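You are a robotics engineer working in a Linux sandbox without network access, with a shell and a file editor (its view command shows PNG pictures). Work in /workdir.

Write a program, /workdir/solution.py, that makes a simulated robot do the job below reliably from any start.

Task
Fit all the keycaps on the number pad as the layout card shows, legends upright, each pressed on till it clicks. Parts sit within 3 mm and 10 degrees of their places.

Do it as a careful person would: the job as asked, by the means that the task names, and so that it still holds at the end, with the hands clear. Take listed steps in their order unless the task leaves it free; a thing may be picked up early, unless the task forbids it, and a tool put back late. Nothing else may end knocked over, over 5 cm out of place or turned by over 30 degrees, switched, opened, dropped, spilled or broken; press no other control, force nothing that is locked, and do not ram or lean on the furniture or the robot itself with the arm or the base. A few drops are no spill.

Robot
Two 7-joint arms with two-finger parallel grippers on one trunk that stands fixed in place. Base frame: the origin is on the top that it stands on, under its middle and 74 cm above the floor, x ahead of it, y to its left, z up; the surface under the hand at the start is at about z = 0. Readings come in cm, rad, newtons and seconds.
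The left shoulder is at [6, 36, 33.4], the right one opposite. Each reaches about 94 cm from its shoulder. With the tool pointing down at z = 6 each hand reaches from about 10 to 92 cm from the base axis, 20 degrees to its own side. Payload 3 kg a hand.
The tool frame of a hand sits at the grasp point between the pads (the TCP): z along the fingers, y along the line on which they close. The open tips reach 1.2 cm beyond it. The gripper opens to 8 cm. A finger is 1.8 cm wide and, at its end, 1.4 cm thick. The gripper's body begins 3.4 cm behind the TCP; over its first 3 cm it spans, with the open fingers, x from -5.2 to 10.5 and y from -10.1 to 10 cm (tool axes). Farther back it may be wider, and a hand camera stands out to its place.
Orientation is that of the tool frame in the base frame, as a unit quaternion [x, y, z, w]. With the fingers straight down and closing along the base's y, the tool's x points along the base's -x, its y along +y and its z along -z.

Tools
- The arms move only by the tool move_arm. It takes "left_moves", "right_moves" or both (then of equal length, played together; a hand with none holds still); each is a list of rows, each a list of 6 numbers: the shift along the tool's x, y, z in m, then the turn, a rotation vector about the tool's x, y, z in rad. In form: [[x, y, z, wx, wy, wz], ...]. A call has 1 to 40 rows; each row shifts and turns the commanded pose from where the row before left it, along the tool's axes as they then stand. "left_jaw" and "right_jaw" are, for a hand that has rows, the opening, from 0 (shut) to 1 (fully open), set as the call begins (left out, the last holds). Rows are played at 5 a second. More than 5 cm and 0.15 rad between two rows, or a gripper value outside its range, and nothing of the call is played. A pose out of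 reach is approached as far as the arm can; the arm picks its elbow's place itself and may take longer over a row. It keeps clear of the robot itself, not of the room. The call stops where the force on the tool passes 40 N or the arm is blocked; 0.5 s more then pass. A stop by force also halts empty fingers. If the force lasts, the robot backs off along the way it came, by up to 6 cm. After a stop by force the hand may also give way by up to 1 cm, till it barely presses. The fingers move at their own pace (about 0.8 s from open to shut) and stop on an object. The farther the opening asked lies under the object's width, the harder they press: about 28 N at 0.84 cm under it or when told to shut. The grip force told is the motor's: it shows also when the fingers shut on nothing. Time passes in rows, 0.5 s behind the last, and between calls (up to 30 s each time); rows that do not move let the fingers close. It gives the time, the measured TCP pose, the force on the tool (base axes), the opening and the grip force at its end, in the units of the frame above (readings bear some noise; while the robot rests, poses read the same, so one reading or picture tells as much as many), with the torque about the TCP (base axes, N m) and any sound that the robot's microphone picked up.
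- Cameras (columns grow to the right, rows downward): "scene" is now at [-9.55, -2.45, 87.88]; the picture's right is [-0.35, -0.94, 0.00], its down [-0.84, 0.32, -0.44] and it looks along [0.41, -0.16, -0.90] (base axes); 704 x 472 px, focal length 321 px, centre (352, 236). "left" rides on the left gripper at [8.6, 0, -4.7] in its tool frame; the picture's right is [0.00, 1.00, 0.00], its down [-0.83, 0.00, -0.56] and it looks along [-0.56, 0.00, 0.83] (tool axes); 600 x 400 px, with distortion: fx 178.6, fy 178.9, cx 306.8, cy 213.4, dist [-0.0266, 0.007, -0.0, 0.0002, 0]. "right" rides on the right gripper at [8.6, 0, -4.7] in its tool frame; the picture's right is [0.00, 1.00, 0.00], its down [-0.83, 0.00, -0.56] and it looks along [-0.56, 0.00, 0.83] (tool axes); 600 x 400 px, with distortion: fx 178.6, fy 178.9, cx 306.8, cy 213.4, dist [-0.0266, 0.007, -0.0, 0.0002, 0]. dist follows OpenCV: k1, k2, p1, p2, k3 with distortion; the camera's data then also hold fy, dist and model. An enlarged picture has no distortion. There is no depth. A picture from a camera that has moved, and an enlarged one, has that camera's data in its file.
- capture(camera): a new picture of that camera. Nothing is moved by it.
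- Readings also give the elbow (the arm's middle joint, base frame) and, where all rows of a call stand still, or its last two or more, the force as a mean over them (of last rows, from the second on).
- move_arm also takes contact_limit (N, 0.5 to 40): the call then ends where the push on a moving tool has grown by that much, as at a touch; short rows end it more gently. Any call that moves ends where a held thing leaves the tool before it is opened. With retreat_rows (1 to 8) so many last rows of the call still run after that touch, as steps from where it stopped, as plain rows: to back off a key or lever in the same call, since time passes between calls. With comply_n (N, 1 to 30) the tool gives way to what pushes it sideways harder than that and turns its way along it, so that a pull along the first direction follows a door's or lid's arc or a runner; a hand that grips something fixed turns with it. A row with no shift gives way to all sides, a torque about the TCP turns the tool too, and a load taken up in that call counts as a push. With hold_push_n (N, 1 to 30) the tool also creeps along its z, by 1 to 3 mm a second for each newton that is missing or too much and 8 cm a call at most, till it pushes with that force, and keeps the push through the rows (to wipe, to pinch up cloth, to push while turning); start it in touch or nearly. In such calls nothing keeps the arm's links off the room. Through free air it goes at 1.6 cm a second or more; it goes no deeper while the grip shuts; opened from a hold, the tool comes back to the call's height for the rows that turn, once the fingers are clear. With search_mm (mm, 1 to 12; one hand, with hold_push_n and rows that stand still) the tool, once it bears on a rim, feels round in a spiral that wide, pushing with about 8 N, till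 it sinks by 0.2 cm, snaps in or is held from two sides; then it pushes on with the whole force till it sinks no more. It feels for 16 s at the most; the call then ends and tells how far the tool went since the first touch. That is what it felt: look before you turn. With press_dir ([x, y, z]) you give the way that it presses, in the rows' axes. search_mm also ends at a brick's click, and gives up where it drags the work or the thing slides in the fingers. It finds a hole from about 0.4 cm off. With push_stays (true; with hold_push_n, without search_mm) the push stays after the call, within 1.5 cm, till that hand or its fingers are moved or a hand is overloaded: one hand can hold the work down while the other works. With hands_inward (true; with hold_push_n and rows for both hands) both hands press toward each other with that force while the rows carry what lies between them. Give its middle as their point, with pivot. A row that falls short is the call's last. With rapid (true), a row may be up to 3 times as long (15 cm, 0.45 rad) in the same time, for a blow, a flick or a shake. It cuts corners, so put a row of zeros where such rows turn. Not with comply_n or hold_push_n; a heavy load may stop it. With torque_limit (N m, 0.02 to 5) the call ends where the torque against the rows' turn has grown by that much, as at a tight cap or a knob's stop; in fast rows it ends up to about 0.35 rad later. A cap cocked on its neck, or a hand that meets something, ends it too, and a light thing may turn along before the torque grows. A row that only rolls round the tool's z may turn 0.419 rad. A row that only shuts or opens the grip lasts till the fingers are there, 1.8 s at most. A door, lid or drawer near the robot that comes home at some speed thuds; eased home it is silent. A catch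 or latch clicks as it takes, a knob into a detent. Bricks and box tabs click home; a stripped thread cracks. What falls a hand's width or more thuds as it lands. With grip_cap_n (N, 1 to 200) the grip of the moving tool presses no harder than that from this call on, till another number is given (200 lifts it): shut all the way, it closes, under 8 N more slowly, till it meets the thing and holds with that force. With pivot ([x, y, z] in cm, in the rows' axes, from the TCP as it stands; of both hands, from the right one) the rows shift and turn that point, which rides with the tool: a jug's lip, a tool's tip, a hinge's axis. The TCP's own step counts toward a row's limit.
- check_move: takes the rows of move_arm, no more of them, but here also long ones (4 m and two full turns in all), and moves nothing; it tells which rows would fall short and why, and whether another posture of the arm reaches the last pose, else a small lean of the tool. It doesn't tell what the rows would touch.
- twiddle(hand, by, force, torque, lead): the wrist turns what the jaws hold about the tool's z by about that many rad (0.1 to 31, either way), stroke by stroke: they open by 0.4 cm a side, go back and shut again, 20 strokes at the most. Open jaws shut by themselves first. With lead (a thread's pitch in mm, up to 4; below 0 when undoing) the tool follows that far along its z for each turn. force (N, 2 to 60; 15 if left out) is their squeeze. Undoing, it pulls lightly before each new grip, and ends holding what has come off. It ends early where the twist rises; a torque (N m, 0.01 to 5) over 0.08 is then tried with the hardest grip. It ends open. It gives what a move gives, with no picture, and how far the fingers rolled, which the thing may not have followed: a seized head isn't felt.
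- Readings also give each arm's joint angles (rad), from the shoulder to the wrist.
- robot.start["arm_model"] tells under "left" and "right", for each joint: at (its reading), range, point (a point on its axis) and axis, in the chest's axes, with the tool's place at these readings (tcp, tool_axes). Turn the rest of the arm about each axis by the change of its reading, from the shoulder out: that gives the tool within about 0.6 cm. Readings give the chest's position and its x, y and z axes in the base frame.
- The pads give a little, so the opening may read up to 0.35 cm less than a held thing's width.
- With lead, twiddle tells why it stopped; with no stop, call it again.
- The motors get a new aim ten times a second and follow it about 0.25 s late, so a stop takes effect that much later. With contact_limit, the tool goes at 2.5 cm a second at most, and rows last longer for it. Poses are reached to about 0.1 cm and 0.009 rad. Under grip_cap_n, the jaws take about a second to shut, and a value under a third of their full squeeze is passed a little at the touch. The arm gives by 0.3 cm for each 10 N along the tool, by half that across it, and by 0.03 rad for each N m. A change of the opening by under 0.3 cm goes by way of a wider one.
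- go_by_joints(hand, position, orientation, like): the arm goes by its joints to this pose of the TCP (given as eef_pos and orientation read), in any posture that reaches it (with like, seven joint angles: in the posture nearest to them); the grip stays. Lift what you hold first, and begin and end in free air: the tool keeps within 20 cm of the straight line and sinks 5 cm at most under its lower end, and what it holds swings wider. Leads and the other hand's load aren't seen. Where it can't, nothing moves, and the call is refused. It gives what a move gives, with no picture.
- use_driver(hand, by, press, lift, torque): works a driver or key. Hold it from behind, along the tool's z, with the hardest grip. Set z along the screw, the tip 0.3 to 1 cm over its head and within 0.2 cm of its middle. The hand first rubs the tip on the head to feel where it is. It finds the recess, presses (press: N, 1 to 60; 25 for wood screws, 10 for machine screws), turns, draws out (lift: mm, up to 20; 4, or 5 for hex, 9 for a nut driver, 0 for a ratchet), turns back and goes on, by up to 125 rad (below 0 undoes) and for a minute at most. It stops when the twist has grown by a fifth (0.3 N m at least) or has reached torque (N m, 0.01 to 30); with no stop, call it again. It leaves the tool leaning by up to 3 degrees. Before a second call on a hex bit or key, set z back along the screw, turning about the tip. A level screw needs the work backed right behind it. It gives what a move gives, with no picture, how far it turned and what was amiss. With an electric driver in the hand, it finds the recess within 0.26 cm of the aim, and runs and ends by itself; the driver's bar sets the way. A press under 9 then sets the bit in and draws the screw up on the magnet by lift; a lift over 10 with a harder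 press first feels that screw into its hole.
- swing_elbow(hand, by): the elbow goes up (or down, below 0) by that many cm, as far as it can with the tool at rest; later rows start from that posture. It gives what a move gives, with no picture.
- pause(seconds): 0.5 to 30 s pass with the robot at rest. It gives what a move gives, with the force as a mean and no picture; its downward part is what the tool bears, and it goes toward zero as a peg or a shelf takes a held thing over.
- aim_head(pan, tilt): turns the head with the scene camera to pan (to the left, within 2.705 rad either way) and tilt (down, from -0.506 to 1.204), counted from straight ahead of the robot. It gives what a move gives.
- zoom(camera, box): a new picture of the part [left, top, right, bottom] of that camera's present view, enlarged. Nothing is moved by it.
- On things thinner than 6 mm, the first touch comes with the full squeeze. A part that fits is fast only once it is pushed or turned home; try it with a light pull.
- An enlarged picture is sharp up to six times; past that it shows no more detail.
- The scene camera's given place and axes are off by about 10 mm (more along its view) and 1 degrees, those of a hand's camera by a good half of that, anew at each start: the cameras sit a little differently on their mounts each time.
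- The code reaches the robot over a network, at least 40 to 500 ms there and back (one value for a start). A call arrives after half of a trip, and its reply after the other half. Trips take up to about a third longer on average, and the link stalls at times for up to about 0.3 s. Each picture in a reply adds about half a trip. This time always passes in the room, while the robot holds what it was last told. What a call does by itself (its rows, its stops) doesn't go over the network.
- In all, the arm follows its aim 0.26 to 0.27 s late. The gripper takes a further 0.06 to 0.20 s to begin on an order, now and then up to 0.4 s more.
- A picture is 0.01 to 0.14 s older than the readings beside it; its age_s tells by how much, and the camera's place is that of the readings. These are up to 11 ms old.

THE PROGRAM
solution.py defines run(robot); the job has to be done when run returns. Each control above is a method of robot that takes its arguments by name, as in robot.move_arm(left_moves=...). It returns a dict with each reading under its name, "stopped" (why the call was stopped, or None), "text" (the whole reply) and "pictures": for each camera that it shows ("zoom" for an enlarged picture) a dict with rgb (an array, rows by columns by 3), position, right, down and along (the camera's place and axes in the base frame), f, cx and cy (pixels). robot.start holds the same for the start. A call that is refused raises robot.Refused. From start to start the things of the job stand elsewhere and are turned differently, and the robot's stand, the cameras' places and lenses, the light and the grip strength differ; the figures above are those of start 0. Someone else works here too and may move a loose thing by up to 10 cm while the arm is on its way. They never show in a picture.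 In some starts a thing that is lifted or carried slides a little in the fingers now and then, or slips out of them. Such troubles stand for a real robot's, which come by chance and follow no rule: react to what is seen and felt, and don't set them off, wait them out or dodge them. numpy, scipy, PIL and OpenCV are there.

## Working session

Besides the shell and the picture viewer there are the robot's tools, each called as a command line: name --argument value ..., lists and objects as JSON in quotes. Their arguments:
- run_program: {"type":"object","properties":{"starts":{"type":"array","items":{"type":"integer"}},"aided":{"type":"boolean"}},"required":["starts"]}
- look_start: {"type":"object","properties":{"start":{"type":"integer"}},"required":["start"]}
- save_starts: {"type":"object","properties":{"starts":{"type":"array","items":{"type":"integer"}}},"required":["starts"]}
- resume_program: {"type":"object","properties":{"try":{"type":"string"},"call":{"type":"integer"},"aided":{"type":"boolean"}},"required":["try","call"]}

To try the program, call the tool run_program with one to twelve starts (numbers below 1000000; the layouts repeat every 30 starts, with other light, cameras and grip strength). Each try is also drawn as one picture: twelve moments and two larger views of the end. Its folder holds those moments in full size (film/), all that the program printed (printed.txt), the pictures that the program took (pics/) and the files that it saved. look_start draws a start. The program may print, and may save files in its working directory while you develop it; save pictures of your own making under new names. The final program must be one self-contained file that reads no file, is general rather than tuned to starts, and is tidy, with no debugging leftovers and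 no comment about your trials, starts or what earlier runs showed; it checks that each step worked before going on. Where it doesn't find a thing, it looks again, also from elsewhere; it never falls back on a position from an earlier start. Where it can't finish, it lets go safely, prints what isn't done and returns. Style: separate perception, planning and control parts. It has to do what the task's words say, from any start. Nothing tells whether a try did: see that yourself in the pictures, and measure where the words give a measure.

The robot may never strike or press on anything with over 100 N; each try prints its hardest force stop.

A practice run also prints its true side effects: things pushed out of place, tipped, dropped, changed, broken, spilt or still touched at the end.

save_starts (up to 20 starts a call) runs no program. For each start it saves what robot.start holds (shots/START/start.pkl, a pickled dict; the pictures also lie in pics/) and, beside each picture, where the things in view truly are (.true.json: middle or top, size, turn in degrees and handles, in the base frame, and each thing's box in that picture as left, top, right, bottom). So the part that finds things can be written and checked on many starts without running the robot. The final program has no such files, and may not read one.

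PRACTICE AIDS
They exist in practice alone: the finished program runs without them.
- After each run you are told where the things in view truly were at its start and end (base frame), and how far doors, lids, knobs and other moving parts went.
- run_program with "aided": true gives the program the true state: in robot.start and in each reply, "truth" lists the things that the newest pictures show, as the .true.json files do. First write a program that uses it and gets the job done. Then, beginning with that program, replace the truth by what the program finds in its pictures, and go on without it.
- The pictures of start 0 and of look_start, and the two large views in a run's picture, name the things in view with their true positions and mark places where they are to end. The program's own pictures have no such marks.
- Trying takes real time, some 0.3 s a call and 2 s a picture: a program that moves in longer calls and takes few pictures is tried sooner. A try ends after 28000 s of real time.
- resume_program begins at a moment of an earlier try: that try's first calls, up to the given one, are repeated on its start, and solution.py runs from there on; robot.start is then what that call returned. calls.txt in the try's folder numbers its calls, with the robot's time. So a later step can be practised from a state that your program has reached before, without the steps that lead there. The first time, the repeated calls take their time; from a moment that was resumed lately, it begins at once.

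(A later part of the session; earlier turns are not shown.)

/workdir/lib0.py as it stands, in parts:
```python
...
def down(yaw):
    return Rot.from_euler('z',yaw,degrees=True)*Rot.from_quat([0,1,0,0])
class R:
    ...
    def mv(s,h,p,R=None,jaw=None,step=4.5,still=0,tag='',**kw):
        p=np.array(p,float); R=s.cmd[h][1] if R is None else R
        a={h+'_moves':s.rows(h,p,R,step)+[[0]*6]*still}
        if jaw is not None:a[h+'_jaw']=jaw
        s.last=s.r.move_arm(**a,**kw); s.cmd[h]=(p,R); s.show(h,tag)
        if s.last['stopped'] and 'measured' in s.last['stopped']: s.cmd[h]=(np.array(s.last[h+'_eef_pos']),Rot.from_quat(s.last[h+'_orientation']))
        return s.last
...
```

run_program --starts '[1,91,121,151,181,241]' --aided true

```text
start 1: the program ran to its end; ended at 405 s after 256 calls; force stops 0; side effects: none; picture: runs/016_start1/film.png
truly, at the start (base frame, cm): number pad middle [27.8, 3.5, 1.1], turned -90.0 degrees; num lock keycap middle [16.2, 23.0, 0.6], turned 180.0 degrees; slash keycap middle [11.3, 6.8, 0.6], turned -29.0 degrees; star keycap middle [42.4, -7.9, 0.6], turned 83.0 degrees; minus keycap middle [38.9, -0.9, 0.6], turned 103.0 degrees; seven keycap middle [32.1, -19.5, 1.0], turned 179.0 degrees; eight keycap middle [43.0, 12.8, 0.6], turned 95.0 degrees; nine keycap middle [33.4, 12.6, 1.0], turned -59.0 degrees; plus keycap middle [32.6, -9.1, 1.0], turned -85.0 degrees; four keycap middle [35.0, -30.5, 0.6], turned -173.0 degrees; five keycap middle [15.6, 12.4, 0.6], turned -148.0 degrees; six keycap middle [38.3, 6.9, 0.6], turned -85.0 degrees; one keycap middle [7.6, 13.8, 0.6], turned -14.0 degrees; two keycap middle [14.8, -3.8, 0.6], turned -56.0 degrees; three keycap middle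 [43.9, 26.3, 0.6], turned 169.0 degrees; enter keycap middle [35.6, 17.1, 1.0], turned 110.0 degrees
truly, at the end (base frame, cm): number pad middle [27.8, 3.5, 1.1], turned -93.0 degrees; num lock keycap middle [16.2, 23.0, 0.6], turned 180.0 degrees; slash keycap middle [11.3, 6.8, 0.6], turned -29.0 degrees; star keycap middle [42.4, -7.9, 0.6], turned 83.0 degrees; minus keycap middle [38.9, -0.9, 0.6], turned 103.0 degrees; seven keycap middle [32.1, -19.5, 1.0], turned 179.0 degrees; eight keycap middle [43.0, 12.8, 0.6], turned 95.0 degrees; nine keycap middle [33.4, 12.6, 1.0], turned -59.0 degrees; plus keycap middle [27.6, 1.2, 2.8], turned -99.0 degrees; four keycap middle [35.0, -30.5, 0.6], turned -173.0 degrees; five keycap middle [15.6, 12.4, 0.6], turned -148.0 degrees; six keycap middle [29.7, 9.4, 0.8], turned 92.0 degrees; one keycap middle [7.6, 13.8, 0.6], turned -14.0 degrees; two keycap middle [14.8, -3.8, 0.6], turned -56.0 degrees; three keycap middle [43.9, 26.3, 0.6], turned 169.0 degrees; enter keycap middle [35.6, 17.1, 1.0], turned 110.0 degrees

start 91: the program ran to its end; ended at 405 s after 254 calls; force stops 0; side effects: none; picture: runs/016_start91/film.png
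truly, at the start (base frame, cm): number pad middle [27.8, 3.5, 1.1], turned -90.0 degrees; num lock keycap middle [16.2, 23.0, 0.6], turned 180.0 degrees; slash keycap middle [11.3, 6.8, 0.6], turned -29.0 degrees; star keycap middle [42.4, -7.9, 0.6], turned 83.0 degrees; minus keycap middle [38.9, -0.9, 0.6], turned 103.0 degrees; seven keycap middle [32.1, -19.5, 1.0], turned 179.0 degrees; eight keycap middle [43.0, 12.8, 0.6], turned 95.0 degrees; nine keycap middle [33.4, 12.6, 1.0], turned -59.0 degrees; plus keycap middle [32.6, -9.1, 1.0], turned -85.0 degrees; four keycap middle [35.0, -30.5, 0.6], turned -173.0 degrees; five keycap middle [15.6, 12.4, 0.6], turned -148.0 degrees; six keycap middle [38.3, 6.9, 0.6], turned -85.0 degrees; one keycap middle [7.6, 13.8, 0.6], turned -14.0 degrees; two keycap middle [14.8, -3.8, 0.6], turned -56.0 degrees; three keycap middle [43.9, 26.3, 0.6], turned 169.0 degrees; enter keycap middle [35.6, 17.1, 1.0], turned 110.0 degrees
truly, at the end (base frame, cm): number pad middle [27.8, 3.4, 1.1], turned -90.0 degrees; num lock keycap middle [16.2, 23.0, 0.6], turned 180.0 degrees; slash keycap middle [11.3, 6.8, 0.6], turned -29.0 degrees; star keycap middle [42.4, -7.9, 0.6], turned 83.0 degrees; minus keycap middle [38.9, -0.9, 0.6], turned 103.0 degrees; seven keycap middle [32.1, -19.5, 1.0], turned 179.0 degrees; eight keycap middle [43.0, 12.8, 0.6], turned 95.0 degrees; nine keycap middle [33.4, 12.6, 1.0], turned -59.0 degrees; plus keycap middle [28.4, 0.6, 3.0], turned -90.0 degrees; four keycap middle [35.0, -30.5, 0.6], turned -173.0 degrees; five keycap middle [15.6, 12.4, 0.6], turned -148.0 degrees; six keycap middle [31.3, 6.3, 2.8], turned -90.0 degrees; one keycap middle [7.6, 13.8, 0.6], turned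 -14.0 degrees; two keycap middle [14.8, -3.8, 0.6], turned -56.0 degrees; three keycap middle [43.9, 26.3, 0.6], turned 169.0 degrees; enter keycap middle [35.6, 17.1, 1.0], turned 110.0 degrees

start 121: the program ran to its end; ended at 161 s after 116 calls; force stops 0; side effects: none; picture: runs/016_start121/film.png
truly, at the start (base frame, cm): number pad middle [27.8, 3.5, 1.1], turned -90.0 degrees; num lock keycap middle [16.2, 23.0, 0.6], turned -180.0 degrees; slash keycap middle [11.3, 6.8, 0.6], turned -29.0 degrees; star keycap middle [42.4, -7.9, 0.6], turned 83.0 degrees; minus keycap middle [38.9, -0.9, 0.6], turned 103.0 degrees; seven keycap middle [32.1, -19.5, 1.0], turned 179.0 degrees; eight keycap middle [43.0, 12.8, 0.6], turned 95.0 degrees; nine keycap middle [33.4, 12.6, 1.0], turned -59.0 degrees; plus keycap middle [32.6, -9.1, 1.0], turned -85.0 degrees; four keycap middle [35.0, -30.5, 0.6], turned -173.0 degrees; five keycap middle [15.6, 12.4, 0.6], turned -148.0 degrees; six keycap middle [38.3, 6.9, 0.6], turned -85.0 degrees; one keycap middle [7.6, 13.8, 0.6], turned -14.0 degrees; two keycap middle [14.8, -3.8, 0.6], turned -56.0 degrees; three keycap middle [43.9, 26.3, 0.6], turned 169.0 degrees; enter keycap middle [35.6, 17.1, 1.0], turned 110.0 degrees
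truly, at the end (base frame, cm): number pad middle [27.8, 3.5, 1.1], turned -90.0 degrees; num lock keycap middle [16.2, 23.0, 0.6], turned -180.0 degrees; slash keycap middle [11.3, 6.8, 0.6], turned -29.0 degrees; star keycap middle [42.4, -7.9, 0.6], turned 83.0 degrees; minus keycap middle [38.9, -0.9, 0.6], turned 103.0 degrees; seven keycap middle [32.1, -19.5, 1.0], turned 179.0 degrees; eight keycap middle [43.0, 12.8, 0.6], turned 95.0 degrees; nine keycap middle [33.4, 12.6, 1.0], turned -59.0 degrees; plus keycap middle [28.4, 0.6, 2.8], turned -90.0 degrees; four keycap middle [35.0, -30.5, 0.6], turned -173.0 degrees; five keycap middle [15.6, 12.4, 0.6], turned -148.0 degrees; one keycap middle [7.6, 13.8, 0.6], turned -14.0 degrees; two keycap middle [14.8, -3.8, 0.6], turned -56.0 degrees; three keycap middle [43.9, 26.3, 0.6], turned 169.0 degrees; enter keycap middle [35.6, 17.1, 1.0], turned 110.0 degrees; zero keycap middle [22.8, -13.2, 1.0], turned -94.0 degrees

start 151: the program ran to its end; ended at 202 s after 140 calls; force stops 0; side effects: none; picture: runs/016_start151/film.png
truly, at the start (base frame, cm): number pad middle [27.8, 3.5, 1.1], turned -90.0 degrees; num lock keycap middle [16.2, 23.0, 0.6], turned -180.0 degrees; slash keycap middle [11.3, 6.8, 0.6], turned -29.0 degrees; star keycap middle [42.4, -7.9, 0.6], turned 83.0 degrees; minus keycap middle [38.9, -0.9, 0.6], turned 103.0 degrees; seven keycap middle [32.1, -19.5, 1.0], turned 179.0 degrees; eight keycap middle [43.0, 12.8, 0.6], turned 95.0 degrees; nine keycap middle [33.4, 12.6, 1.0], turned -59.0 degrees; plus keycap middle [32.6, -9.1, 1.0], turned -85.0 degrees; four keycap middle [35.0, -30.5, 0.6], turned -173.0 degrees; five keycap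 middle [15.6, 12.4, 0.6], turned -148.0 degrees; six keycap middle [38.3, 6.9, 0.6], turned -85.0 degrees; one keycap middle [7.6, 13.8, 0.6], turned -14.0 degrees; two keycap middle [14.8, -3.8, 0.6], turned -56.0 degrees; three keycap middle [43.9, 26.3, 0.6], turned 169.0 degrees; enter keycap middle [35.6, 17.1, 1.0], turned 110.0 degrees
truly, at the end (base frame, cm): number pad middle [27.8, 3.5, 1.1], turned -90.0 degrees; num lock keycap middle [16.2, 23.0, 0.6], turned -180.0 degrees; slash keycap middle [11.3, 6.8, 0.6], turned -29.0 degrees; star keycap middle [42.4, -7.9, 0.6], turned 83.0 degrees; minus keycap middle [38.9, -0.9, 0.6], turned 103.0 degrees; seven keycap middle [32.1, -19.5, 1.0], turned 179.0 degrees; eight keycap middle [43.0, 12.8, 0.6], turned 95.0 degrees; nine keycap middle [33.4, 12.6, 1.0], turned -59.0 degrees; plus keycap middle [28.4, 0.6, 2.8], turned -89.0 degrees; four keycap middle [35.0, -30.5, 0.6], turned -173.0 degrees; five keycap middle [15.6, 12.4, 0.6], turned -148.0 degrees; one keycap middle [7.6, 13.8, 0.6], turned -14.0 degrees; two keycap middle [14.8, -3.8, 0.6], turned -56.0 degrees; three keycap middle [43.9, 26.3, 0.6], turned 169.0 degrees; enter keycap middle [35.6, 17.1, 1.0], turned 110.0 degrees; zero keycap middle [22.8, -13.2, 1.0], turned -94.0 degrees

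start 181: the program ran to its end; ended at 233 s after 133 calls; force stops 0; side effects: none; picture: runs/016_start181/film.png
truly, at the start (base frame, cm): number pad middle [27.8, 3.5, 1.1], turned -90.0 degrees; star keycap middle [42.4, -7.9, 0.6], turned 83.0 degrees; minus keycap middle [38.9, -0.9, 0.6], turned 103.0 degrees; plus keycap middle [32.6, -9.1, 1.0], turned -85.0 degrees; enter keycap middle [35.6, 17.1, 1.0], turned 110.0 degrees; zero keycap middle [22.8, -13.2, 1.0], turned -94.0 degrees; layout card middle [57.6, -3.7, 13.3], turned -84.0 degrees; leaflet middle [63.2, 56.0, 13.3], turned -90.0 degrees; plug-in controller middle [44.2, 46.5, 1.0], turned -12.0 degrees; parts tray middle [41.8, 43.0, 0.5], turned -90.0 degrees; cap tray middle [28.0, -14.1, 0.5], turned -98.0 degrees; cap tray middle [31.1, 20.0, 0.5], turned -89.0 degrees
truly, at the end (base frame, cm): number pad middle [27.9, 3.5, 1.1], turned -89.0 degrees; star keycap middle [42.4, -7.9, 0.6], turned 83.0 degrees; minus keycap middle [38.9, -0.9, 0.6], turned 103.0 degrees; seven keycap middle [32.1, -19.5, 1.0], turned 179.0 degrees; eight keycap middle [43.0, 12.8, 0.6], turned 95.0 degrees; nine keycap middle [33.4, 12.6, 1.0], turned -59.0 degrees; plus keycap middle [27.6, 0.8, 2.7], turned -92.0 degrees; four keycap middle [35.0, -30.5, 0.6], turned -173.0 degrees; six keycap middle [43.1, -1.1, 0.6], turned -74.0 degrees; enter keycap middle [35.6, 17.1, 1.0], turned 110.0 degrees; zero keycap middle [22.8, -13.2, 1.0], turned -94.0 degrees; dot keycap middle [37.7, 13.0, 1.0], turned 95.0 degrees; stem middle [28.5, 0.7, 2.4], slid to -0.0 (shut 0.0, open 0.4); stem middle [27.5, 2.6, 2.4], slid to -0.0 (shut 0.0, open 0.4); stem middle [29.4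, 2.6, 2.4], slid to -0.0 (shut 0.0, open 0.4); stem middle [24.7, 0.6, 2.4], slid to -0.0 (shut 0.0, open 0.4)
truly, parts that move: stem slides from 0 (shut) to 4 (open) mm: -0 at the start, -0 to -0 on the way, -0 at the end

start 241: the program ran to its end; ended at 194 s after 135 calls; force stops 0; side effects: none; picture: runs/016_start241/film.png
truly, at the start (base frame, cm): number pad middle [27.8, 3.5, 1.1], turned -90.0 degrees; num lock keycap middle [16.2, 23.0, 0.6], turned -180.0 degrees; slash keycap middle [11.3, 6.8, 0.6], turned -29.0 degrees; star keycap middle [42.4, -7.9, 0.6], turned 83.0 degrees; minus keycap middle [38.9, -0.9, 0.6], turned 103.0 degrees; seven keycap middle [32.1, -19.5, 1.0], turned 179.0 degrees; eight keycap middle [43.0, 12.8, 0.6], turned 95.0 degrees; nine keycap middle [33.4, 12.6, 1.0], turned -59.0 degrees; plus keycap middle [32.6, -9.1, 1.0], turned -85.0 degrees; four keycap middle [35.0, -30.5, 0.6], turned -173.0 degrees; five keycap middle [15.6, 12.4, 0.6], turned -148.0 degrees; six keycap middle [38.3, 6.9, 0.6], turned -85.0 degrees; one keycap middle [7.6, 13.8, 0.6], turned -14.0 degrees; two keycap middle [14.8, -3.8, 0.6], turned -56.0 degrees; three keycap middle [43.9, 26.3, 0.6], turned 169.0 degrees; enter keycap middle [35.6, 17.1, 1.0], turned 110.0 degrees
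truly, at the end (base frame, cm): number pad middle [27.8, 3.5, 1.1], turned -90.0 degrees; num lock keycap middle [16.2, 23.0, 0.6], turned -180.0 degrees; slash keycap middle [11.3, 6.8, 0.6], turned -29.0 degrees; star keycap middle [42.4, -7.9, 0.6], turned 83.0 degrees; minus keycap middle [38.9, -0.9, 0.6], turned 103.0 degrees; seven keycap middle [32.1, -19.5, 1.0], turned 179.0 degrees; eight keycap middle [43.0, 12.8, 0.6], turned 95.0 degrees; nine keycap middle [33.4, 12.6, 1.0], turned -59.0 degrees; plus keycap middle [24.6, -7.8, 1.0], turned -75.0 degrees; four keycap middle [35.0, -30.5, 0.6], turned -173.0 degrees; five keycap middle [15.6, 12.4, 0.6], turned -148.0 degrees; six keycap middle [30.4, 6.3, 2.8], turned -90.0 degrees; one keycap middle [7.6, 13.8, 0.6], turned -14.0 degrees; two keycap middle [14.8, -3.8, 0.6], turned -56.0 degrees; three keycap middle [43.9, 26.3, 0.6], turned 169.0 degrees; enter keycap middle [35.6, 17.1, 1.0], turned 110.0 degrees
```

```bash
cd /workdir; cat > an2.py <<'E'
import json,glob,sys,numpy as np
for fn in sorted(glob.glob(sys.argv[1])):
    print('#####',fn); T=None
    for l in open(fn):
        e=json.loads(l)
        if e[0]=='=====': T=np.array(e[2]); print(e); continue
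        if e[0]=='refused': print(e); continue
        tag,t,cmd,pos,F,o,tr,pd,ex=e
        if tag=='hover': hov=np.array(pos)-T; continue
        if tag=='mid': Fm=F; continue
        d=(np.array(pos)-T).round(2) if T is not None else pos
        if tag=='low': print(' hov',(hov[:2]*10).round(1),'low',(d[:2]*10).round(1),d[2],'Fm',Fm,'F',F,tr and tr[1:],pd if pd!=[27.8,3.5] else '',ex or '')
        else: print(tag,t,d,F,o,tr,pd,ex or '')
E
python an2.py 'runs/016_start[19]*1/log.txt' | cut -c1-330 | head -170
```

```text
##### runs/016_start121/log.txt
grip 18.6 [37.88, 6.83, 2.13] [0.0, 0.0, -1.0] 1.37 [[38.3, 6.8, 0.6], -84.0, 0] [27.8, 3.5] 
lift 20.2 [37.81, 6.9, 7.23] [0.4, -0.3, -0.8] 1.37 [[38.2, 6.9, 5.7], -84.0, 0] [27.8, 3.5] 
['=====', 'six', [30.79, 6.36, 2.13]]
 hov [2.3 0.6] low [ 0.9 -0.1] 2.22 Fm [0.0, 0.5, 1.0] F [-1.7, 1.2, 4.6] [-89.0, 0]  
 hov [-1.6 -2.1] low [-2.3 -1.8] 2.23 Fm [-0.4, -0.4, 0.3] F [-1.3, 1.3, 6.5] [-89.0, 0]  
 hov [2.4 1. ] low [1.7 0.7] 2.21 Fm [-0.2, -0.5, 0.8] F [0.9, 0.6, 3.2] [-89.0, 0]  
 hov [0.9 1.6] low [0.2 1.6] 2.19 Fm [-0.1, -0.5, -0.1] F [-1.1, 1.6, 6.9] [-90.0, 1]  
 hov [1.2 2.7] low [1.6 1.9] 2.19 Fm [-0.6, -0.1, 1.2] F [-1.7, 1.7, 6.3] [-90.0, 0]  
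 hov [1.6 0.7] low [0.5 0.4] 2.21 Fm [-0.7, -0.2, 0.0] F [-2.3, 1.1, 6.4] [-90.0, 0]  
 hov [ 0.3 -0.7] low [ 0.3 -1.5] 2.2 Fm [-0.7, 1.1, 0.5] F [-2.1, 2.6, 7.5] [-90.0, 0]  
 hov [-1.8  0.3] low [-1.6  0. ] 2.17 Fm [0.8, 0.4, 1.0] F [-0.5, 1.6, 9.5] [-90.0, 1]  
 hov [1.7 0.6] low [ 0.7 -0.3] 2.18 Fm [-0.3, -0.3, -0.6] F [-3.9, 1.7, 10.6] [-90.0, 1]  
 hov [1.4 1.4] low [2.2 1.6] 2.19 Fm [-1.0, -0.4, 0.8] F [-2.1, 1.7, 10.6] [-90.0, 1]  
 hov [-2. -2.] low [-1.6 -1.7] 2.18 Fm [-0.1, -0.4, 0.4] F [-2.9, 1.4, 11.0] [-90.0, 1]  
 hov [-0.3 -0.9] low [-0.8 -0.6] 2.19 Fm [2.7, 0.4, 2.6] F [0.3, 3.3, 13.5] [-90.0, 1]  
 hov [-0.6  0.3] low [-0.9  0.3] 2.19 Fm [-0.2, -0.1, 7.3] F [1.9, 1.5, 10.6] [-90.0, 1]  
 hov [0.  0.3] low [ 0.  -0.1] 1.83 Fm [0.0, 4.0, 0.9] F [-0.2, 4.0, 0.3] [-90.0, 0]  ['heard: snap']
open 121.3 [ 0.01 -0.11  1.85] [0.2, -1.2, 0.5] 2.0 [[31.2, 6.3, 2.8], -90.0, 0] [27.8, 3.5] 
up 122.9 [ 0.12 -0.07  4.26] [-0.3, 0.3, 0.4] 1.99 [[31.2, 6.3, 2.8], -90.0, 0] [27.8, 3.5] 
grip 134.1 [  1.43 -15.49   0.4 ] [-0.1, 0.1, 1.4] 1.36 [[32.6, -9.1, 1.0], -85.0, 0] [27.8, 3.5] 
lift 135.7 [  1.38 -15.33   5.45] [0.3, -0.3, -0.9] 1.36 [[32.6, -8.9, 6.0], -85.0, 0] [27.8, 3.5] 
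['=====', 'plus', [27.97, 0.64, 2.13]]
 hov [-1.4 -2.3] low [-1.1 -2.1] 2.34 Fm [0.9, 2.6, 9.3] F [-0.7, 3.2, 15.9] [-90.0, 3]  
 hov [-1.6 -0.3] low [-1.  -0.5] 2.31 Fm [-0.7, 0.8, 5.8] F [-1.2, 2.9, 15.7] [-90.0, 4]  
 hov [-0.2  1. ] low [-0.1  0. ] 1.96 Fm [2.8, -0.8, 0.4] F [1.0, -2.5, 5.8] [-90.0, 0]  ['heard: snap']
open 159.5 [-0.01 -0.01  1.96] [0.0, -0.1, -1.0] 2.01 [[28.4, 0.6, 2.8], -90.0, 0] [27.8, 3.5] 
up 161.1 [-0.04  0.14  4.32] [-0.1, -0.8, 0.3] 2.01 [[28.4, 0.6, 2.8], -90.0, 0] [27.8, 3.5] 
##### runs/016_start151/log.txt
grip 18.4 [37.97, 6.88, 2.13] [0.5, -1.1, 0.6] 1.42 [[38.3, 6.9, 0.6], -84.0, 0] [27.8, 3.5] 
lift 20.1 [37.96, 6.66, 7.03] [0.4, -1.0, 0.6] 1.42 [[38.3, 6.7, 5.5], -84.0, 0] [27.8, 3.5] 
['=====', 'six', [30.88, 6.36, 2.13]]
 hov [1.6 1.3] low [1.1 2.4] 2.23 Fm [0.2, -0.8, 0.5] F [-1.0, 0.1, 3.2] [-89.0, 0]  
 hov [0.2 0.5] low [0.7 0.5] 2.19 Fm [-1.3, -0.2, 0.5] F [-1.4, 0.8, 2.9] [-89.0, 1]  
 hov [-1.2 -0.2] low [-1.4 -0.1] 2.19 Fm [0.9, -0.7, 0.5] F [3.1, 1.1, 2.4] [-90.0, 0]  
 hov [1.  3.8] low [0.1 1.7] 2.21 Fm [0.4, 1.2, 0.4] F [-0.5, 1.6, 3.8] [-90.0, 0]  
 hov [0.4 1.3] low [1.9 1.1] 2.19 Fm [0.6, -0.5, 0.9] F [-0.4, 0.9, 5.9] [-90.0, 0]  
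 hov [-1.3 -1.4] low [-0.4 -0.8] 2.18 Fm [-0.1, 0.4, 0.2] F [-0.4, 1.9, 5.5] [-90.0, 0]  
 hov [ 1.5 -0.9] low [ 1.9 -0.5] 2.2 Fm [-0.5, 0.5, 0.1] F [0.9, 2.4, 5.5] [-90.0, 0]  
 hov [0.7 3.1] low [1.5 2.3] 2.19 Fm [0.2, -0.4, 0.0] F [-2.4, 0.4, 9.1] [-90.0, 0]  
 hov [-0.2  2.5] low [-0.2  0.9] 2.13 Fm [0.4, -1.6, 1.4] F [-2.1, 0.9, 10.0] [-90.0, 2]  
 hov [-1.4  2.4] low [-1.1  1.5] 2.17 Fm [-0.4, -0.3, 1.2] F [-0.4, -1.7, 8.6] [-90.0, 2]  
 hov [-0.3  0. ] low [-0.3 -0.3] 1.91 Fm [0.7, -0.2, -0.2] F [1.3, 0.2, 1.0] [-90.0, 2]  
 hov [ 0.6 -0.5] low [ 1.  -1.4] 2.17 Fm [-1.2, 2.8, 0.4] F [-2.4, 5.1, 10.1] [-90.0, 2]  
 hov [-0.6 -2. ] low [-0.5 -0.4] 1.95 Fm [2.6, -0.1, 1.9] F [3.1, 0.0, 1.4] [-90.0, 2]  
 hov [ 1.8 -0.7] low [ 1.  -0.2] 2.15 Fm [-0.4, -1.2, 3.3] F [-3.5, 3.3, 10.4] [-90.0, 2]  
 hov [ 0.5 -0.8] low [ 0.6 -0.7] 2.16 Fm [-1.0, 1.3, 3.5] F [-3.0, 0.0, 9.4] [-90.0, 0]  
 hov [1.6 0.3] low [1.2 0. ] 2.17 Fm [0.6, 0.5, 2.8] F [-3.4, 2.9, 13.1] [-90.0, 0]  
 hov [2.8 1.5] low [2.2 1.4] 2.17 Fm [1.3, 0.7, 7.2] F [-1.7, 1.6, 12.9] [-90.0, 0]  
 hov [-0.5  1.7] low [-0.5  2.6] 2.16 Fm [0.3, -0.3, 2.8] F [-3.8, 2.5, 13.3] [-90.0, 0]  
 hov [-0.8  1.7] low [1.4 1.2] 2.13 Fm [-1.6, -0.2, 6.3] F [-2.6, 3.1, 12.7] [-90.0, 0]  
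 hov [ 0.  -0.6] low [-0.2 -0.8] 2.14 Fm [1.1, 0.9, 2.5] F [0.0, 1.0, 9.4] [-90.0, 0]  
 hov [-0.1 -0.3] low [0.  0.1] 1.77 Fm [0.6, -1.1, 0.6] F [1.9, -0.9, 2.9] [-90.0, 0]  ['heard: snap']
open 175.7 [-0.1   0.02  1.67] [-0.1, 0.8, 0.6] 2.01 [[31.2, 6.3, 2.8], -90.0, 0] [27.8, 3.5] 
up 177.4 [-0.06  0.08  4.16] [0.3, 0.0, 0.8] 2.01 [[31.2, 6.3, 2.8], -90.0, 0] [27.8, 3.5] 
grip 189.0 [  1.39 -15.46   0.35] [0.5, -0.3, 0.3] 1.37 [[32.6, -9.1, 1.0], -85.0, 0] [27.8, 3.5] 
lift 190.7 [  1.23 -15.57   5.31] [-0.7, -0.6, -0.1] 1.37 [[32.5, -9.2, 6.0], -85.0, 0] [27.8, 3.5] 
['=====', 'plus', [28.02, 0.64, 2.08]]
 hov [-0.4 -0.2] low [ 0.  -0.2] 1.86 Fm [-0.1, 1.0, 1.1] F [-0.2, 2.1, 2.2] [-89.0, 0]  ['heard: snap']
open 200.3 [ 0.01 -0.01  1.73] [0.4, 0.4, 0.3] 2.01 [[28.4, 0.6, 2.8], -89.0, 0] [27.8, 3.5] 
up 202.0 [-0.16 -0.08  4.14] [0.0, -0.1, -0.6] 2.01 [[28.4, 0.6, 2.8], -89.0, 0] [27.8, 3.5] 
##### runs/016_start181/log.txt
grip 24.6 [32.27, -9.23, 2.53] [0.2, -0.1, 0.4] 1.36 [[32.6, -9.2, 1.0], -85.0, 1] [27.8, 3.5] 
lift 26.5 [32.45, -9.17, 7.57] [0.2, -0.6, -0.3] 1.36 [[32.8, -9.1, 6.0], -85.0, 1] [27.8, 3.5] 
['=====', 'plus', [28.01, 0.64, 2.13]]
 hov [ 2.  -1.4] low [ 1.5 -1.7] 2.23 Fm [0.0, 0.1, 0.5] F [0.9, 0.9, 3.3] [-90.0, 1]  
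 hov [3.  0.4] low [2.1 0.3] 2.22 Fm [0.7, 0.1, 1.0] F [0.2, 1.5, 6.6] [-90.0, 0]  
 hov [-1.6  2.6] low [-2.1  2.8] 2.23 Fm [-0.1, 0.0, 0.6] F [0.2, 2.4, 5.7] [-90.0, 1]  
 hov [0.7 3.4] low [1.9 1.8] 2.21 Fm [-0.2, 0.0, 0.0] F [-0.9, 1.5, 6.4] [-90.0, 2]  
 hov [-2.5 -0.9] low [-0.7 -0.4] 2.18 Fm [-0.3, -0.5, 0.3] F [0.3, 0.8, 3.0] [-90.0, 4]  
 hov [-0.2  1.2] low [0.4 1.5] 2.23 Fm [-0.6, -0.5, 0.1] F [-1.3, 1.5, 5.9] [-90.0, 0]  
 hov [3.1 1.7] low [1.9 1.2] 2.21 Fm [-0.5, -0.7, 0.7] F [-1.2, 1.0, 7.3] [-90.0, 1]  
 hov [-0.1 -1.5] low [-0.6 -0.8] 2.2 Fm [1.3, 1.7, 0.2] F [-0.7, 1.5, 6.9] [-90.0, 1]  
 hov [-1.4  1.5] low [-1.3  1.7] 2.21 Fm [-0.3, 0.9, 3.1] F [-1.2, 1.0, 6.3] [-90.0, 0]  
 hov [-1.3 -1.1] low [-1.9 -1.4] 2.21 Fm [-0.6, 0.0, 2.3] F [-1.7, 0.5, 5.9] [-90.0, 0]  
 hov [1.5 2.1] low [1.7 1.9] 2.2 Fm [-0.6, -0.6, 2.4] F [-1.3, 1.6, 9.8] [-90.0, 2]  
 hov [-0.4  0. ] low [-0.6  0.5] 1.93 Fm [0.1, -0.2, 0.3] F [0.1, -1.8, 1.5] [-90.0, 2]  
 hov [-1.8 -0.1] low [-1.7 -0.2] 2.03 Fm [3.8, -0.7, 1.4] F [3.6, 0.6, 1.4] [-90.0, 11]  
 hov [-2.7  2.3] low [-1.2  0.4] 2.03 Fm [1.5, -1.5, 1.1] F [3.2, -4.2, 2.1] [-90.0, 5]  
 hov [-0.8  0.1] low [ 0.9 -0.8] 2.29 Fm [0.3, 0.8, 5.6] F [-0.8, -0.5, 12.4] [-89.0, 0]  
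 hov [-0.2  1. ] low [-0.6  0.4] 2.22 Fm [-0.1, 0.9, 5.4] F [0.8, -1.2, 10.4] [-89.0, 3]  
 hov [1.1 1.9] low [1.6 1.8] 2.25 Fm [-2.6, 0.2, 8.7] F [-0.8, 1.4, 11.6] [-90.0, 5]  
 hov [-0.8  2.9] low [0.  1.6] 2.18 Fm [-0.7, 0.2, 6.7] F [-1.3, 0.4, 12.9] [-90.0, 4]  
 hov [ 0.8 -0.1] low [ 1.4 -0.2] 2.17 Fm [-2.6, 0.5, 6.8] F [-2.5, 2.9, 13.8] [-90.0, 6]  
 hov [-0.6  0.6] low [0.2 0.5] 2.04 Fm [0.3, 1.9, 7.3] F [-0.8, -1.0, 11.9] [-90.0, 9]  
 hov [-1.3  0.6] low [-0.8  0.4] 2.09 Fm [1.1, -0.4, 4.8] F [2.5, 1.5, 9.5] [-90.0, 9]  
 hov [0. 0.] low [-0.2  0.2] 1.84 Fm [0.5, -1.2, 0.2] F [2.2, 0.7, 1.8] [-90.0, 9]  
shover 219.6 [-0.06  0.3   2.23] [0.7, -0.5, 3.6] 1.39 [[28.3, 0.9, 2.9], -90.0, 9] [27.8, 3.5] 
search 228.4 [-0.4   0.11  2.16] [0.1, 0.7, 3.9] 1.39 [[28.0, 0.8, 2.9], -91.0, 9] [27.9, 3.5] ['the left tool went since the first touch: [-0.32, -0.17, -0.06]', 'stopped in row 3 (left hand): it sank and bears again, or is held from two sides; the commanded pose is now the measured one']
open 230.1 [-0.4   0.11  2.16] [0.4, 0.1, 0.4] 1.99 [[27.6, 0.8, 2.7], -92.0, 18] [27.9, 3.5] 
up 232.0 [-0.38  0.1   4.61] [0.2, -0.9, 0.2] 1.99 [[27.6, 0.8, 2.7], -92.0, 18] [27.9, 3.5] 
##### runs/016_start91/log.txt
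grip 19.2 [37.98, 6.84, 2.14] [0.1, 1.3, -0.1] 1.4 [[38.3, 6.9, 0.6], -85.0, 0] [27.8, 3.5] 
lift 21.6 [37.97, 6.82, 6.95] [-0.5, 0.2, 0.1] 1.4 [[38.3, 6.9, 5.4], -85.0, 0] [27.8, 3.5] 
['=====', 'six', [30.89, 6.36, 2.14]]
 hov [-0.8 -0.4] low [-0.8 -0.1] 2.17 Fm [0.6, 0.2, 0.8] F [0.3, 0.6, 0.9] [-90.0, 1]  
 hov [ 0.9 -0.8] low [ 0.7 -2. ] 2.26 Fm [-0.8, 0.8, 1.0] F [-0.8, 0.0, 2.9] [-90.0, 1]  
 hov [ 0.4 -1.3] low [ 0.2 -0.7] 2.28 Fm [-0.4, 1.3, -0.1] F [-1.4, 0.6, 6.9] [-90.0, 0]  
 hov [-1.7 -1.2] low [-0.2 -1.2] 2.25 Fm [0.5, 1.7, -0.5] F [-0.9, 2.0, 6.1] [-90.0, 1]  
 hov [-0.7  0.5] low [ 0.  -0.5] 2.24 Fm [0.3, 0.0, 0.8] F [-0.9, 2.2, 6.2] [-90.0, 1]  
 hov [ 0.4 -0.3] low [ 0.5 -0.7] 2.25 Fm [-0.2, 0.3, 2.9] F [-2.8, 1.4, 9.5] [-90.0, 0]  
 hov [-1.5  0.6] low [0.  0.4] 2.03 Fm [1.6, 0.6, 0.7] F [2.3, -2.4, 0.3] [-90.0, 4]  
 hov [-1.4 -0.6] low [-1.   0.7] 2.25 Fm [0.2, -1.4, 0.5] F [0.3, 0.3, 9.1] [-90.0, 0]  
 hov [-0.1 -0.6] low [-0.1 -0.4] 1.96 Fm [-1.0, -0.4, -0.3] F [-0.5, 0.4, 0.8] [-90.0, 0]  
 hov [2.1 1.8] low [1.8 1.3] 2.22 Fm [0.5, -0.1, 2.8] F [-0.3, -1.0, 8.2] [-90.0, 0]  
 hov [-0.6  0.5] low [-0.8  0.1] 2.19 Fm [2.3, -0.5, 2.0] F [2.0, 1.3, 8.8] [-90.0, 4]  
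 hov [ 1.  -0.3] low [1.3 0.2] 2.24 Fm [-2.6, -0.9, 1.1] F [-4.4, 2.0, 12.3] [-90.0, 2]  
 hov [ 0.5 -0.4] low [ 1.1 -0.1] 2.24 Fm [-1.5, -0.3, 2.3] F [-2.3, -0.9, 9.5] [-90.0, 2]  
 hov [-0.9  0.6] low [-0.7 -0.1] 2.15 Fm [2.7, 1.3, 5.8] F [2.6, 1.6, 10.9] [-90.0, 5]  
 hov [-2.1  0.7] low [-1.4 -0.1] 2.15 Fm [0.7, -0.2, 2.3] F [-0.3, 0.9, 9.1] [-90.0, 8]  
 hov [-1.  -1.9] low [-2.  -1.7] 2.18 Fm [1.9, -0.2, 2.1] F [-1.0, 0.3, 11.2] [-90.0, 6]  
 hov [-1.  -1.2] low [ 0.1 -2. ] 2.16 Fm [-0.6, 1.1, 3.4] F [-3.5, 2.1, 12.3] [-90.0, 7]  
 hov [ 0.9 -0.8] low [ 0.6 -0.6] 1.86 Fm [-1.1, 0.6, 1.9] F [-0.2, 3.4, 1.4] [-90.0, 7]  
 hov [ 0.4 -2.3] low [ 0.7 -2.3] 2.14 Fm [-0.5, 1.1, 4.4] F [-1.1, 1.7, 12.3] [-90.0, 6]  
 hov [-1.8 -0.1] low [0.4 0.3] 1.85 Fm [2.1, -1.0, 1.1] F [1.9, -3.5, 1.2] [-90.0, 6]  
 hov [-3.6  0.3] low [-1.9  0.3] 2.1 Fm [0.8, -2.5, 5.8] F [0.5, -1.0, 9.7] [-90.0, 5]  
 hov [0.3 0.4] low [ 0.5 -0.1] 1.81 Fm [0.5, -2.6, 0.4] F [-0.9, -1.1, 2.5] [-90.0, 4]  ['heard: snap']
open 198.1 [0.07 0.   1.71] [0.0, -0.5, 1.2] 2.05 [[31.2, 6.3, 2.8], -90.0, 0] [27.8, 3.5] 
up 199.8 [-0.04  0.13  4.13] [0.5, 0.1, 0.1] 2.05 [[31.2, 6.3, 2.8], -90.0, 0] [27.8, 3.5] 
grip 212.7 [  1.46 -15.5    0.42] [-0.4, -0.7, 0.1] 1.37 [[32.6, -9.1, 1.0], -85.0, 0] [27.8, 3.5] 
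lift 214.6 [  1.38 -15.49   5.5 ] [0.7, -0.3, 0.2] 1.37 [[32.5, -9.1, 6.0], -85.0, 0] [27.8, 3.5] 
['=====', 'plus', [28.1, 0.64, 2.16]]
 hov [-2.3 -1.4] low [-1. -2.] 2.16 Fm [-1.0, 1.4, 8.7] F [0.7, 0.5, 13.8] [-90.0, 5]  
 hov [-3.   2.3] low [-1.8  1.5] 2.09 Fm [-0.6, 0.6, 6.5] F [-2.9, -0.8, 12.8] [-90.0, 7]  
 hov [0.1 0.4] low [-0.3 -0.7] 2.0 Fm [0.3, -0.2, 3.3] F [-1.0, 0.6, 11.7] [-90.0, 10]  
 hov [0.4 0.9] low [1.1 0.3] 1.78 Fm [-1.4, -0.5, 0.6] F [-1.5, -2.4, 3.6] [-90.0, 10]  
 hov [-2.3 -1.8] low [-1.9 -2. ] 2.04 Fm [-0.9, 0.9, 6.6] F [-3.2, 2.8, 16.5] [-90.0, 9]  
 hov [-2.2  0.7] low [-1.   0.2] 1.99 Fm [-1.4, 0.3, 6.3] F [1.1, -0.1, 10.7] [-90.0, 9]  
 hov [-2.8 -1.3] low [-2.3 -1.8] 2.02 Fm [-1.2, 0.7, 5.4] F [-1.2, 3.4, 14.6] [-90.0, 10]  
 hov [-2.8 -0.9] low [-1.4 -1.1] 1.99 Fm [-1.6, 0.1, 6.1] F [-3.5, 1.0, 14.6] [-90.0, 10]  
 hov [-0.6  1.9] low [-0.4  0.6] 2.0 Fm [-0.5, 1.5, 4.8] F [-1.6, 1.5, 14.1] [-89.0, 9]  
 hov [-1.3 -2. ] low [-1.  -2.4] 1.96 Fm [-1.8, 2.2, 8.2] F [0.4, 1.3, 13.0] [-89.0, 9]  
 hov [-3.8 -0.5] low [-3.5 -0.4] 1.96 Fm [-4.8, 0.8, 6.0] F [-4.0, -0.1, 12.6] [-90.0, 9]  
 hov [ 1.1 -0.6] low [ 0.8 -1.1] 1.64 Fm [-0.4, 4.0, 2.8] F [1.7, 6.1, 5.9] [-90.0, 9]  
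 hov [-2.1  0.4] low [-1.6 -0.2] 1.9 Fm [-0.6, 1.2, 7.8] F [-0.6, 0.4, 11.1] [-90.0, 9] [27.8, 3.4] 
 hov [-1.9 -2.5] low [-1.1 -2.7] 1.91 Fm [-0.6, 1.5, 9.4] F [-2.7, 3.8, 17.5] [-90.0, 9] [27.8, 3.4] 
 hov [-0.2 -0.7] low [ 0.5 -0.5] 1.82 Fm [2.1, 1.3, 5.6] F [-0.2, 0.9, 13.1] [-90.0, 10] [27.8, 3.4] 
 hov [-4.3  2.3] low [-4.1  1.7] 1.88 Fm [-2.8, 2.0, 11.0] F [-5.5, 3.0, 15.4] [-89.0, 2] [27.8, 3.4] 
 hov [-3.  0.] low [-0.6 -0.8] 1.81 Fm [-5.2, 1.1, 7.7] F [0.3, 0.7, 13.7] [-90.0, 9] [27.8, 3.4] 
 hov [-3.3 -0.6] low [-2.8 -0.9] 1.84 Fm [-4.7, 1.3, 7.0] F [-3.6, 1.8, 12.8] [-90.0, 10] [27.8, 3.4] 
 hov [-3.3  1.4] low [-2.8  1.1] 1.86 Fm [-4.4, -1.0, 9.9] F [-3.5, 1.0, 15.5] [-90.0, 9] [27.8, 3.4] 
 hov [-4.1  1.3] low [-3.   0.5] 1.81 Fm [-2.2, 1.3, 9.7] F [-1.6, 2.0, 17.4] [-90.0, 10] [27.8, 3.4] 
 hov [-2.3 -1.4] low [-2.3 -1.6] 1.83 Fm [-3.3, 1.9, 9.4] F [-4.8, 0.8, 15.6] [-90.0, 10] [27.8, 3.4] 
 hov [-2.2 -2.4] low [-0.9 -2.4] 1.8 Fm [-0.8, -1.1, 8.5] F [-3.7, 1.8, 17.0] [-90.0, 10] [27.8, 3.4] 
shover 394.0 [ 0.11 -0.09  1.74] [0.7, 0.5, 4.7] 1.5 [[28.4, 0.5, 2.8], -90.0, 11] [27.8, 3.4] 
search 401.1 [ 0.23 -0.03  1.52] [-1.2, -0.8, 1.2] 1.5 [[28.5, 0.6, 2.5], -90.0, 11] [27.8, 3.4] ['the left tool went since the first touch: [0.12, 0.06, -0.23]', 'stopped in row 3 (left hand): it sank and bears again, or is held from two sides; the commanded pose is now the measured one']
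open 402.9 [ 0.24 -0.03  1.52] [0.7, -0.6, 1.0] 2.03 [[28.4, 0.6, 3.0], -90.0, 0] [27.8, 3.4] 
up 404.6 [0.17 0.   3.99] [0.2, 0.0, 0.1] 2.03 [[28.4, 0.6, 3.0], -90.0, 0] [27.8, 3.4] 
```

```bash
cd /workdir; cat lib0.py > solution.py; cat >> solution.py <<'E'
import json,os
def run(robot):
    r=R(robot); h='left'; f=open('log.txt','w'); R.show=lambda s,h,tag='':None
    rng=np.random.default_rng(int(robot.start['pictures']['scene']['f']*10))
    p=r.cmd[h][0]; r.mv(h,[p[0],p[1],36]); r.mv(h,[30,8,36]); r.mv(h,[30,5,12],down(0),jaw=.35)
    q=r.cmd['right'][0]; r.mv('right',[q[0],q[1],36]); r.mv('right',[35,-55,36])
    Rr=down(0)*Rot.from_euler('y',15,degrees=True); r.mv(h,[28,3,9],Rr)
    def path(pts,steps,still=0):
        rows=[]
        for p,s in zip(pts,steps):
            rows+=r.rows(h,np.array(p),Rr,s); r.cmd[h]=(np.array(p),Rr)
        L=robot.move_arm(left_moves=rows+[[0]*6]*still); return np.array(L[h+'_eef_pos']),L
    for name,via,steps,still in [('vert.5',[[0,0,1.]],[.5,.5],0),('vert.15',[[0,0,1.]],[.5,.15],0),('diag',[[.5,.5,1.],[0,0,.5]],[.5,.2,.15],0),('diag2',[[.5,.5,.6]],[.5,.1],0),('far',[[0,0,3.],[0,0,.5]],[1,.5,.1],0),('vert.15s',[[0,0,1.]],[.5,.15],4)]:
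        P=np.array([28,3,8])+rng.uniform(-2,2,3); c=P.copy(); out=[]
        for i in range(9):
            m,L=path([c+v for v in via]+[c],steps,still); e=m-P; out.append((e*10).round(1).tolist())
            if i>=3: c=c-e*.8
        print(name,out,file=f,flush=True)
    # small vertical steps with lateral integral correction
    for g in(0,.5,1):
        P=np.array([28,3,9])+rng.uniform(-2,2,3); c=P.copy(); path([c+[0,0,1],c],[1,.3]); out=[]
        for i in range(10):
            P[2]-=.1;c[2]-=.1; m,L=path([c.copy()],[.05]); e=m-P; out.append((e*10).round(1).tolist()); c[:2]-=g*e[:2]
        print('steps',g,out,file=f,flush=True)
    out=[]
    for i in range(8): out.append(((np.array(robot.pause(seconds=1.0)[h+'_eef_pos'])-P)*10).round(1).tolist())
    print('pause',out,file=f,flush=True)
E
```

```text
(no output)
```

run_program --starts '[1,91]'

```text
start 1: the program ran to its end; ended at 223 s after 101 calls; force stops 0; side effects: none; picture: runs/017_start1/film.png
truly, at the start (base frame, cm): number pad middle [27.8, 3.5, 1.1], turned -90.0 degrees; num lock keycap middle [16.2, 23.0, 0.6], turned 180.0 degrees; slash keycap middle [11.3, 6.8, 0.6], turned -29.0 degrees; star keycap middle [42.4, -7.9, 0.6], turned 83.0 degrees; minus keycap middle [38.9, -0.9, 0.6], turned 103.0 degrees; seven keycap middle [32.1, -19.5, 1.0], turned 179.0 degrees; eight keycap middle [43.0, 12.8, 0.6], turned 95.0 degrees; nine keycap middle [33.4, 12.6, 1.0], turned -59.0 degrees; plus keycap middle [32.6, -9.1, 1.0], turned -85.0 degrees; four keycap middle [35.0, -30.5, 0.6], turned -173.0 degrees; five keycap middle [15.6, 12.4, 0.6], turned -148.0 degrees; six keycap middle [38.3, 6.9, 0.6], turned -85.0 degrees; one keycap middle [7.6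, 13.8, 0.6], turned -14.0 degrees; two keycap middle [14.8, -3.8, 0.6], turned -56.0 degrees; three keycap middle [43.9, 26.3, 0.6], turned 169.0 degrees; enter keycap middle [35.6, 17.1, 1.0], turned 110.0 degrees
truly, at the end (base frame, cm): number pad middle [27.8, 3.5, 1.1], turned -90.0 degrees; num lock keycap middle [16.2, 23.0, 0.6], turned 180.0 degrees; slash keycap middle [11.3, 6.8, 0.6], turned -29.0 degrees; star keycap middle [42.4, -7.9, 0.6], turned 83.0 degrees; minus keycap middle [38.9, -0.9, 0.6], turned 103.0 degrees; seven keycap middle [32.1, -19.5, 1.0], turned 179.0 degrees; eight keycap middle [43.0, 12.8, 0.6], turned 95.0 degrees; nine keycap middle [33.4, 12.6, 1.0], turned -59.0 degrees; plus keycap middle [32.6, -9.1, 1.0], turned -85.0 degrees; four keycap middle [35.0, -30.5, 0.6], turned -173.0 degrees; five keycap middle [15.6, 12.4, 0.6], turned -148.0 degrees; six keycap middle [38.3, 6.9, 0.6], turned -85.0 degrees; one keycap middle [7.6, 13.8, 0.6], turned -14.0 degrees; two keycap middle [14.8, -3.8, 0.6], turned -56.0 degrees; three keycap middle [43.9, 26.3, 0.6], turned 169.0 degrees; zero keycap middle [22.8, -13.2, 1.0], turned -94.0 degrees

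start 91: the program ran to its end; ended at 234 s after 101 calls; force stops 0; side effects: none; picture: runs/017_start91/film.png
truly, at the start (base frame, cm): number pad middle [27.8, 3.5, 1.1], turned -90.0 degrees; num lock keycap middle [16.2, 23.0, 0.6], turned 180.0 degrees; slash keycap middle [11.3, 6.8, 0.6], turned -29.0 degrees; star keycap middle [42.4, -7.9, 0.6], turned 83.0 degrees; minus keycap middle [38.9, -0.9, 0.6], turned 103.0 degrees; seven keycap middle [32.1, -19.5, 1.0], turned 179.0 degrees; eight keycap middle [43.0, 12.8, 0.6], turned 95.0 degrees; nine keycap middle [33.4, 12.6, 1.0], turned -59.0 degrees; plus keycap middle [32.6, -9.1, 1.0], turned -85.0 degrees; four keycap middle [35.0, -30.5, 0.6], turned -173.0 degrees; five keycap middle [15.6, 12.4, 0.6], turned -148.0 degrees; six keycap middle [38.3, 6.9, 0.6], turned -85.0 degrees; one keycap middle [7.6, 13.8, 0.6], turned -14.0 degrees; two keycap middle [14.8, -3.8, 0.6], turned -56.0 degrees; three keycap middle [43.9, 26.3, 0.6], turned 169.0 degrees; enter keycap middle [35.6, 17.1, 1.0], turned 110.0 degrees
truly, at the end (base frame, cm): number pad middle [27.8, 3.5, 1.1], turned -90.0 degrees; num lock keycap middle [16.2, 23.0, 0.6], turned 180.0 degrees; slash keycap middle [11.3, 6.8, 0.6], turned -29.0 degrees; star keycap middle [42.4, -7.9, 0.6], turned 83.0 degrees; minus keycap middle [38.9, -0.9, 0.6], turned 103.0 degrees; seven keycap middle [32.1, -19.5, 1.0], turned 179.0 degrees; eight keycap middle [43.0, 12.8, 0.6], turned 95.0 degrees; nine keycap middle [33.4, 12.6, 1.0], turned -59.0 degrees; plus keycap middle [32.6, -9.1, 1.0], turned -85.0 degrees; four keycap middle [35.0, -30.5, 0.6], turned -173.0 degrees; five keycap middle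 [15.6, 12.4, 0.6], turned -148.0 degrees; six keycap middle [38.3, 6.9, 0.6], turned -85.0 degrees; one keycap middle [7.6, 13.8, 0.6], turned -14.0 degrees; two keycap middle [14.8, -3.8, 0.6], turned -56.0 degrees; three keycap middle [43.9, 26.3, 0.6], turned 169.0 degrees; enter keycap middle [35.6, 17.1, 1.0], turned 110.0 degrees
```

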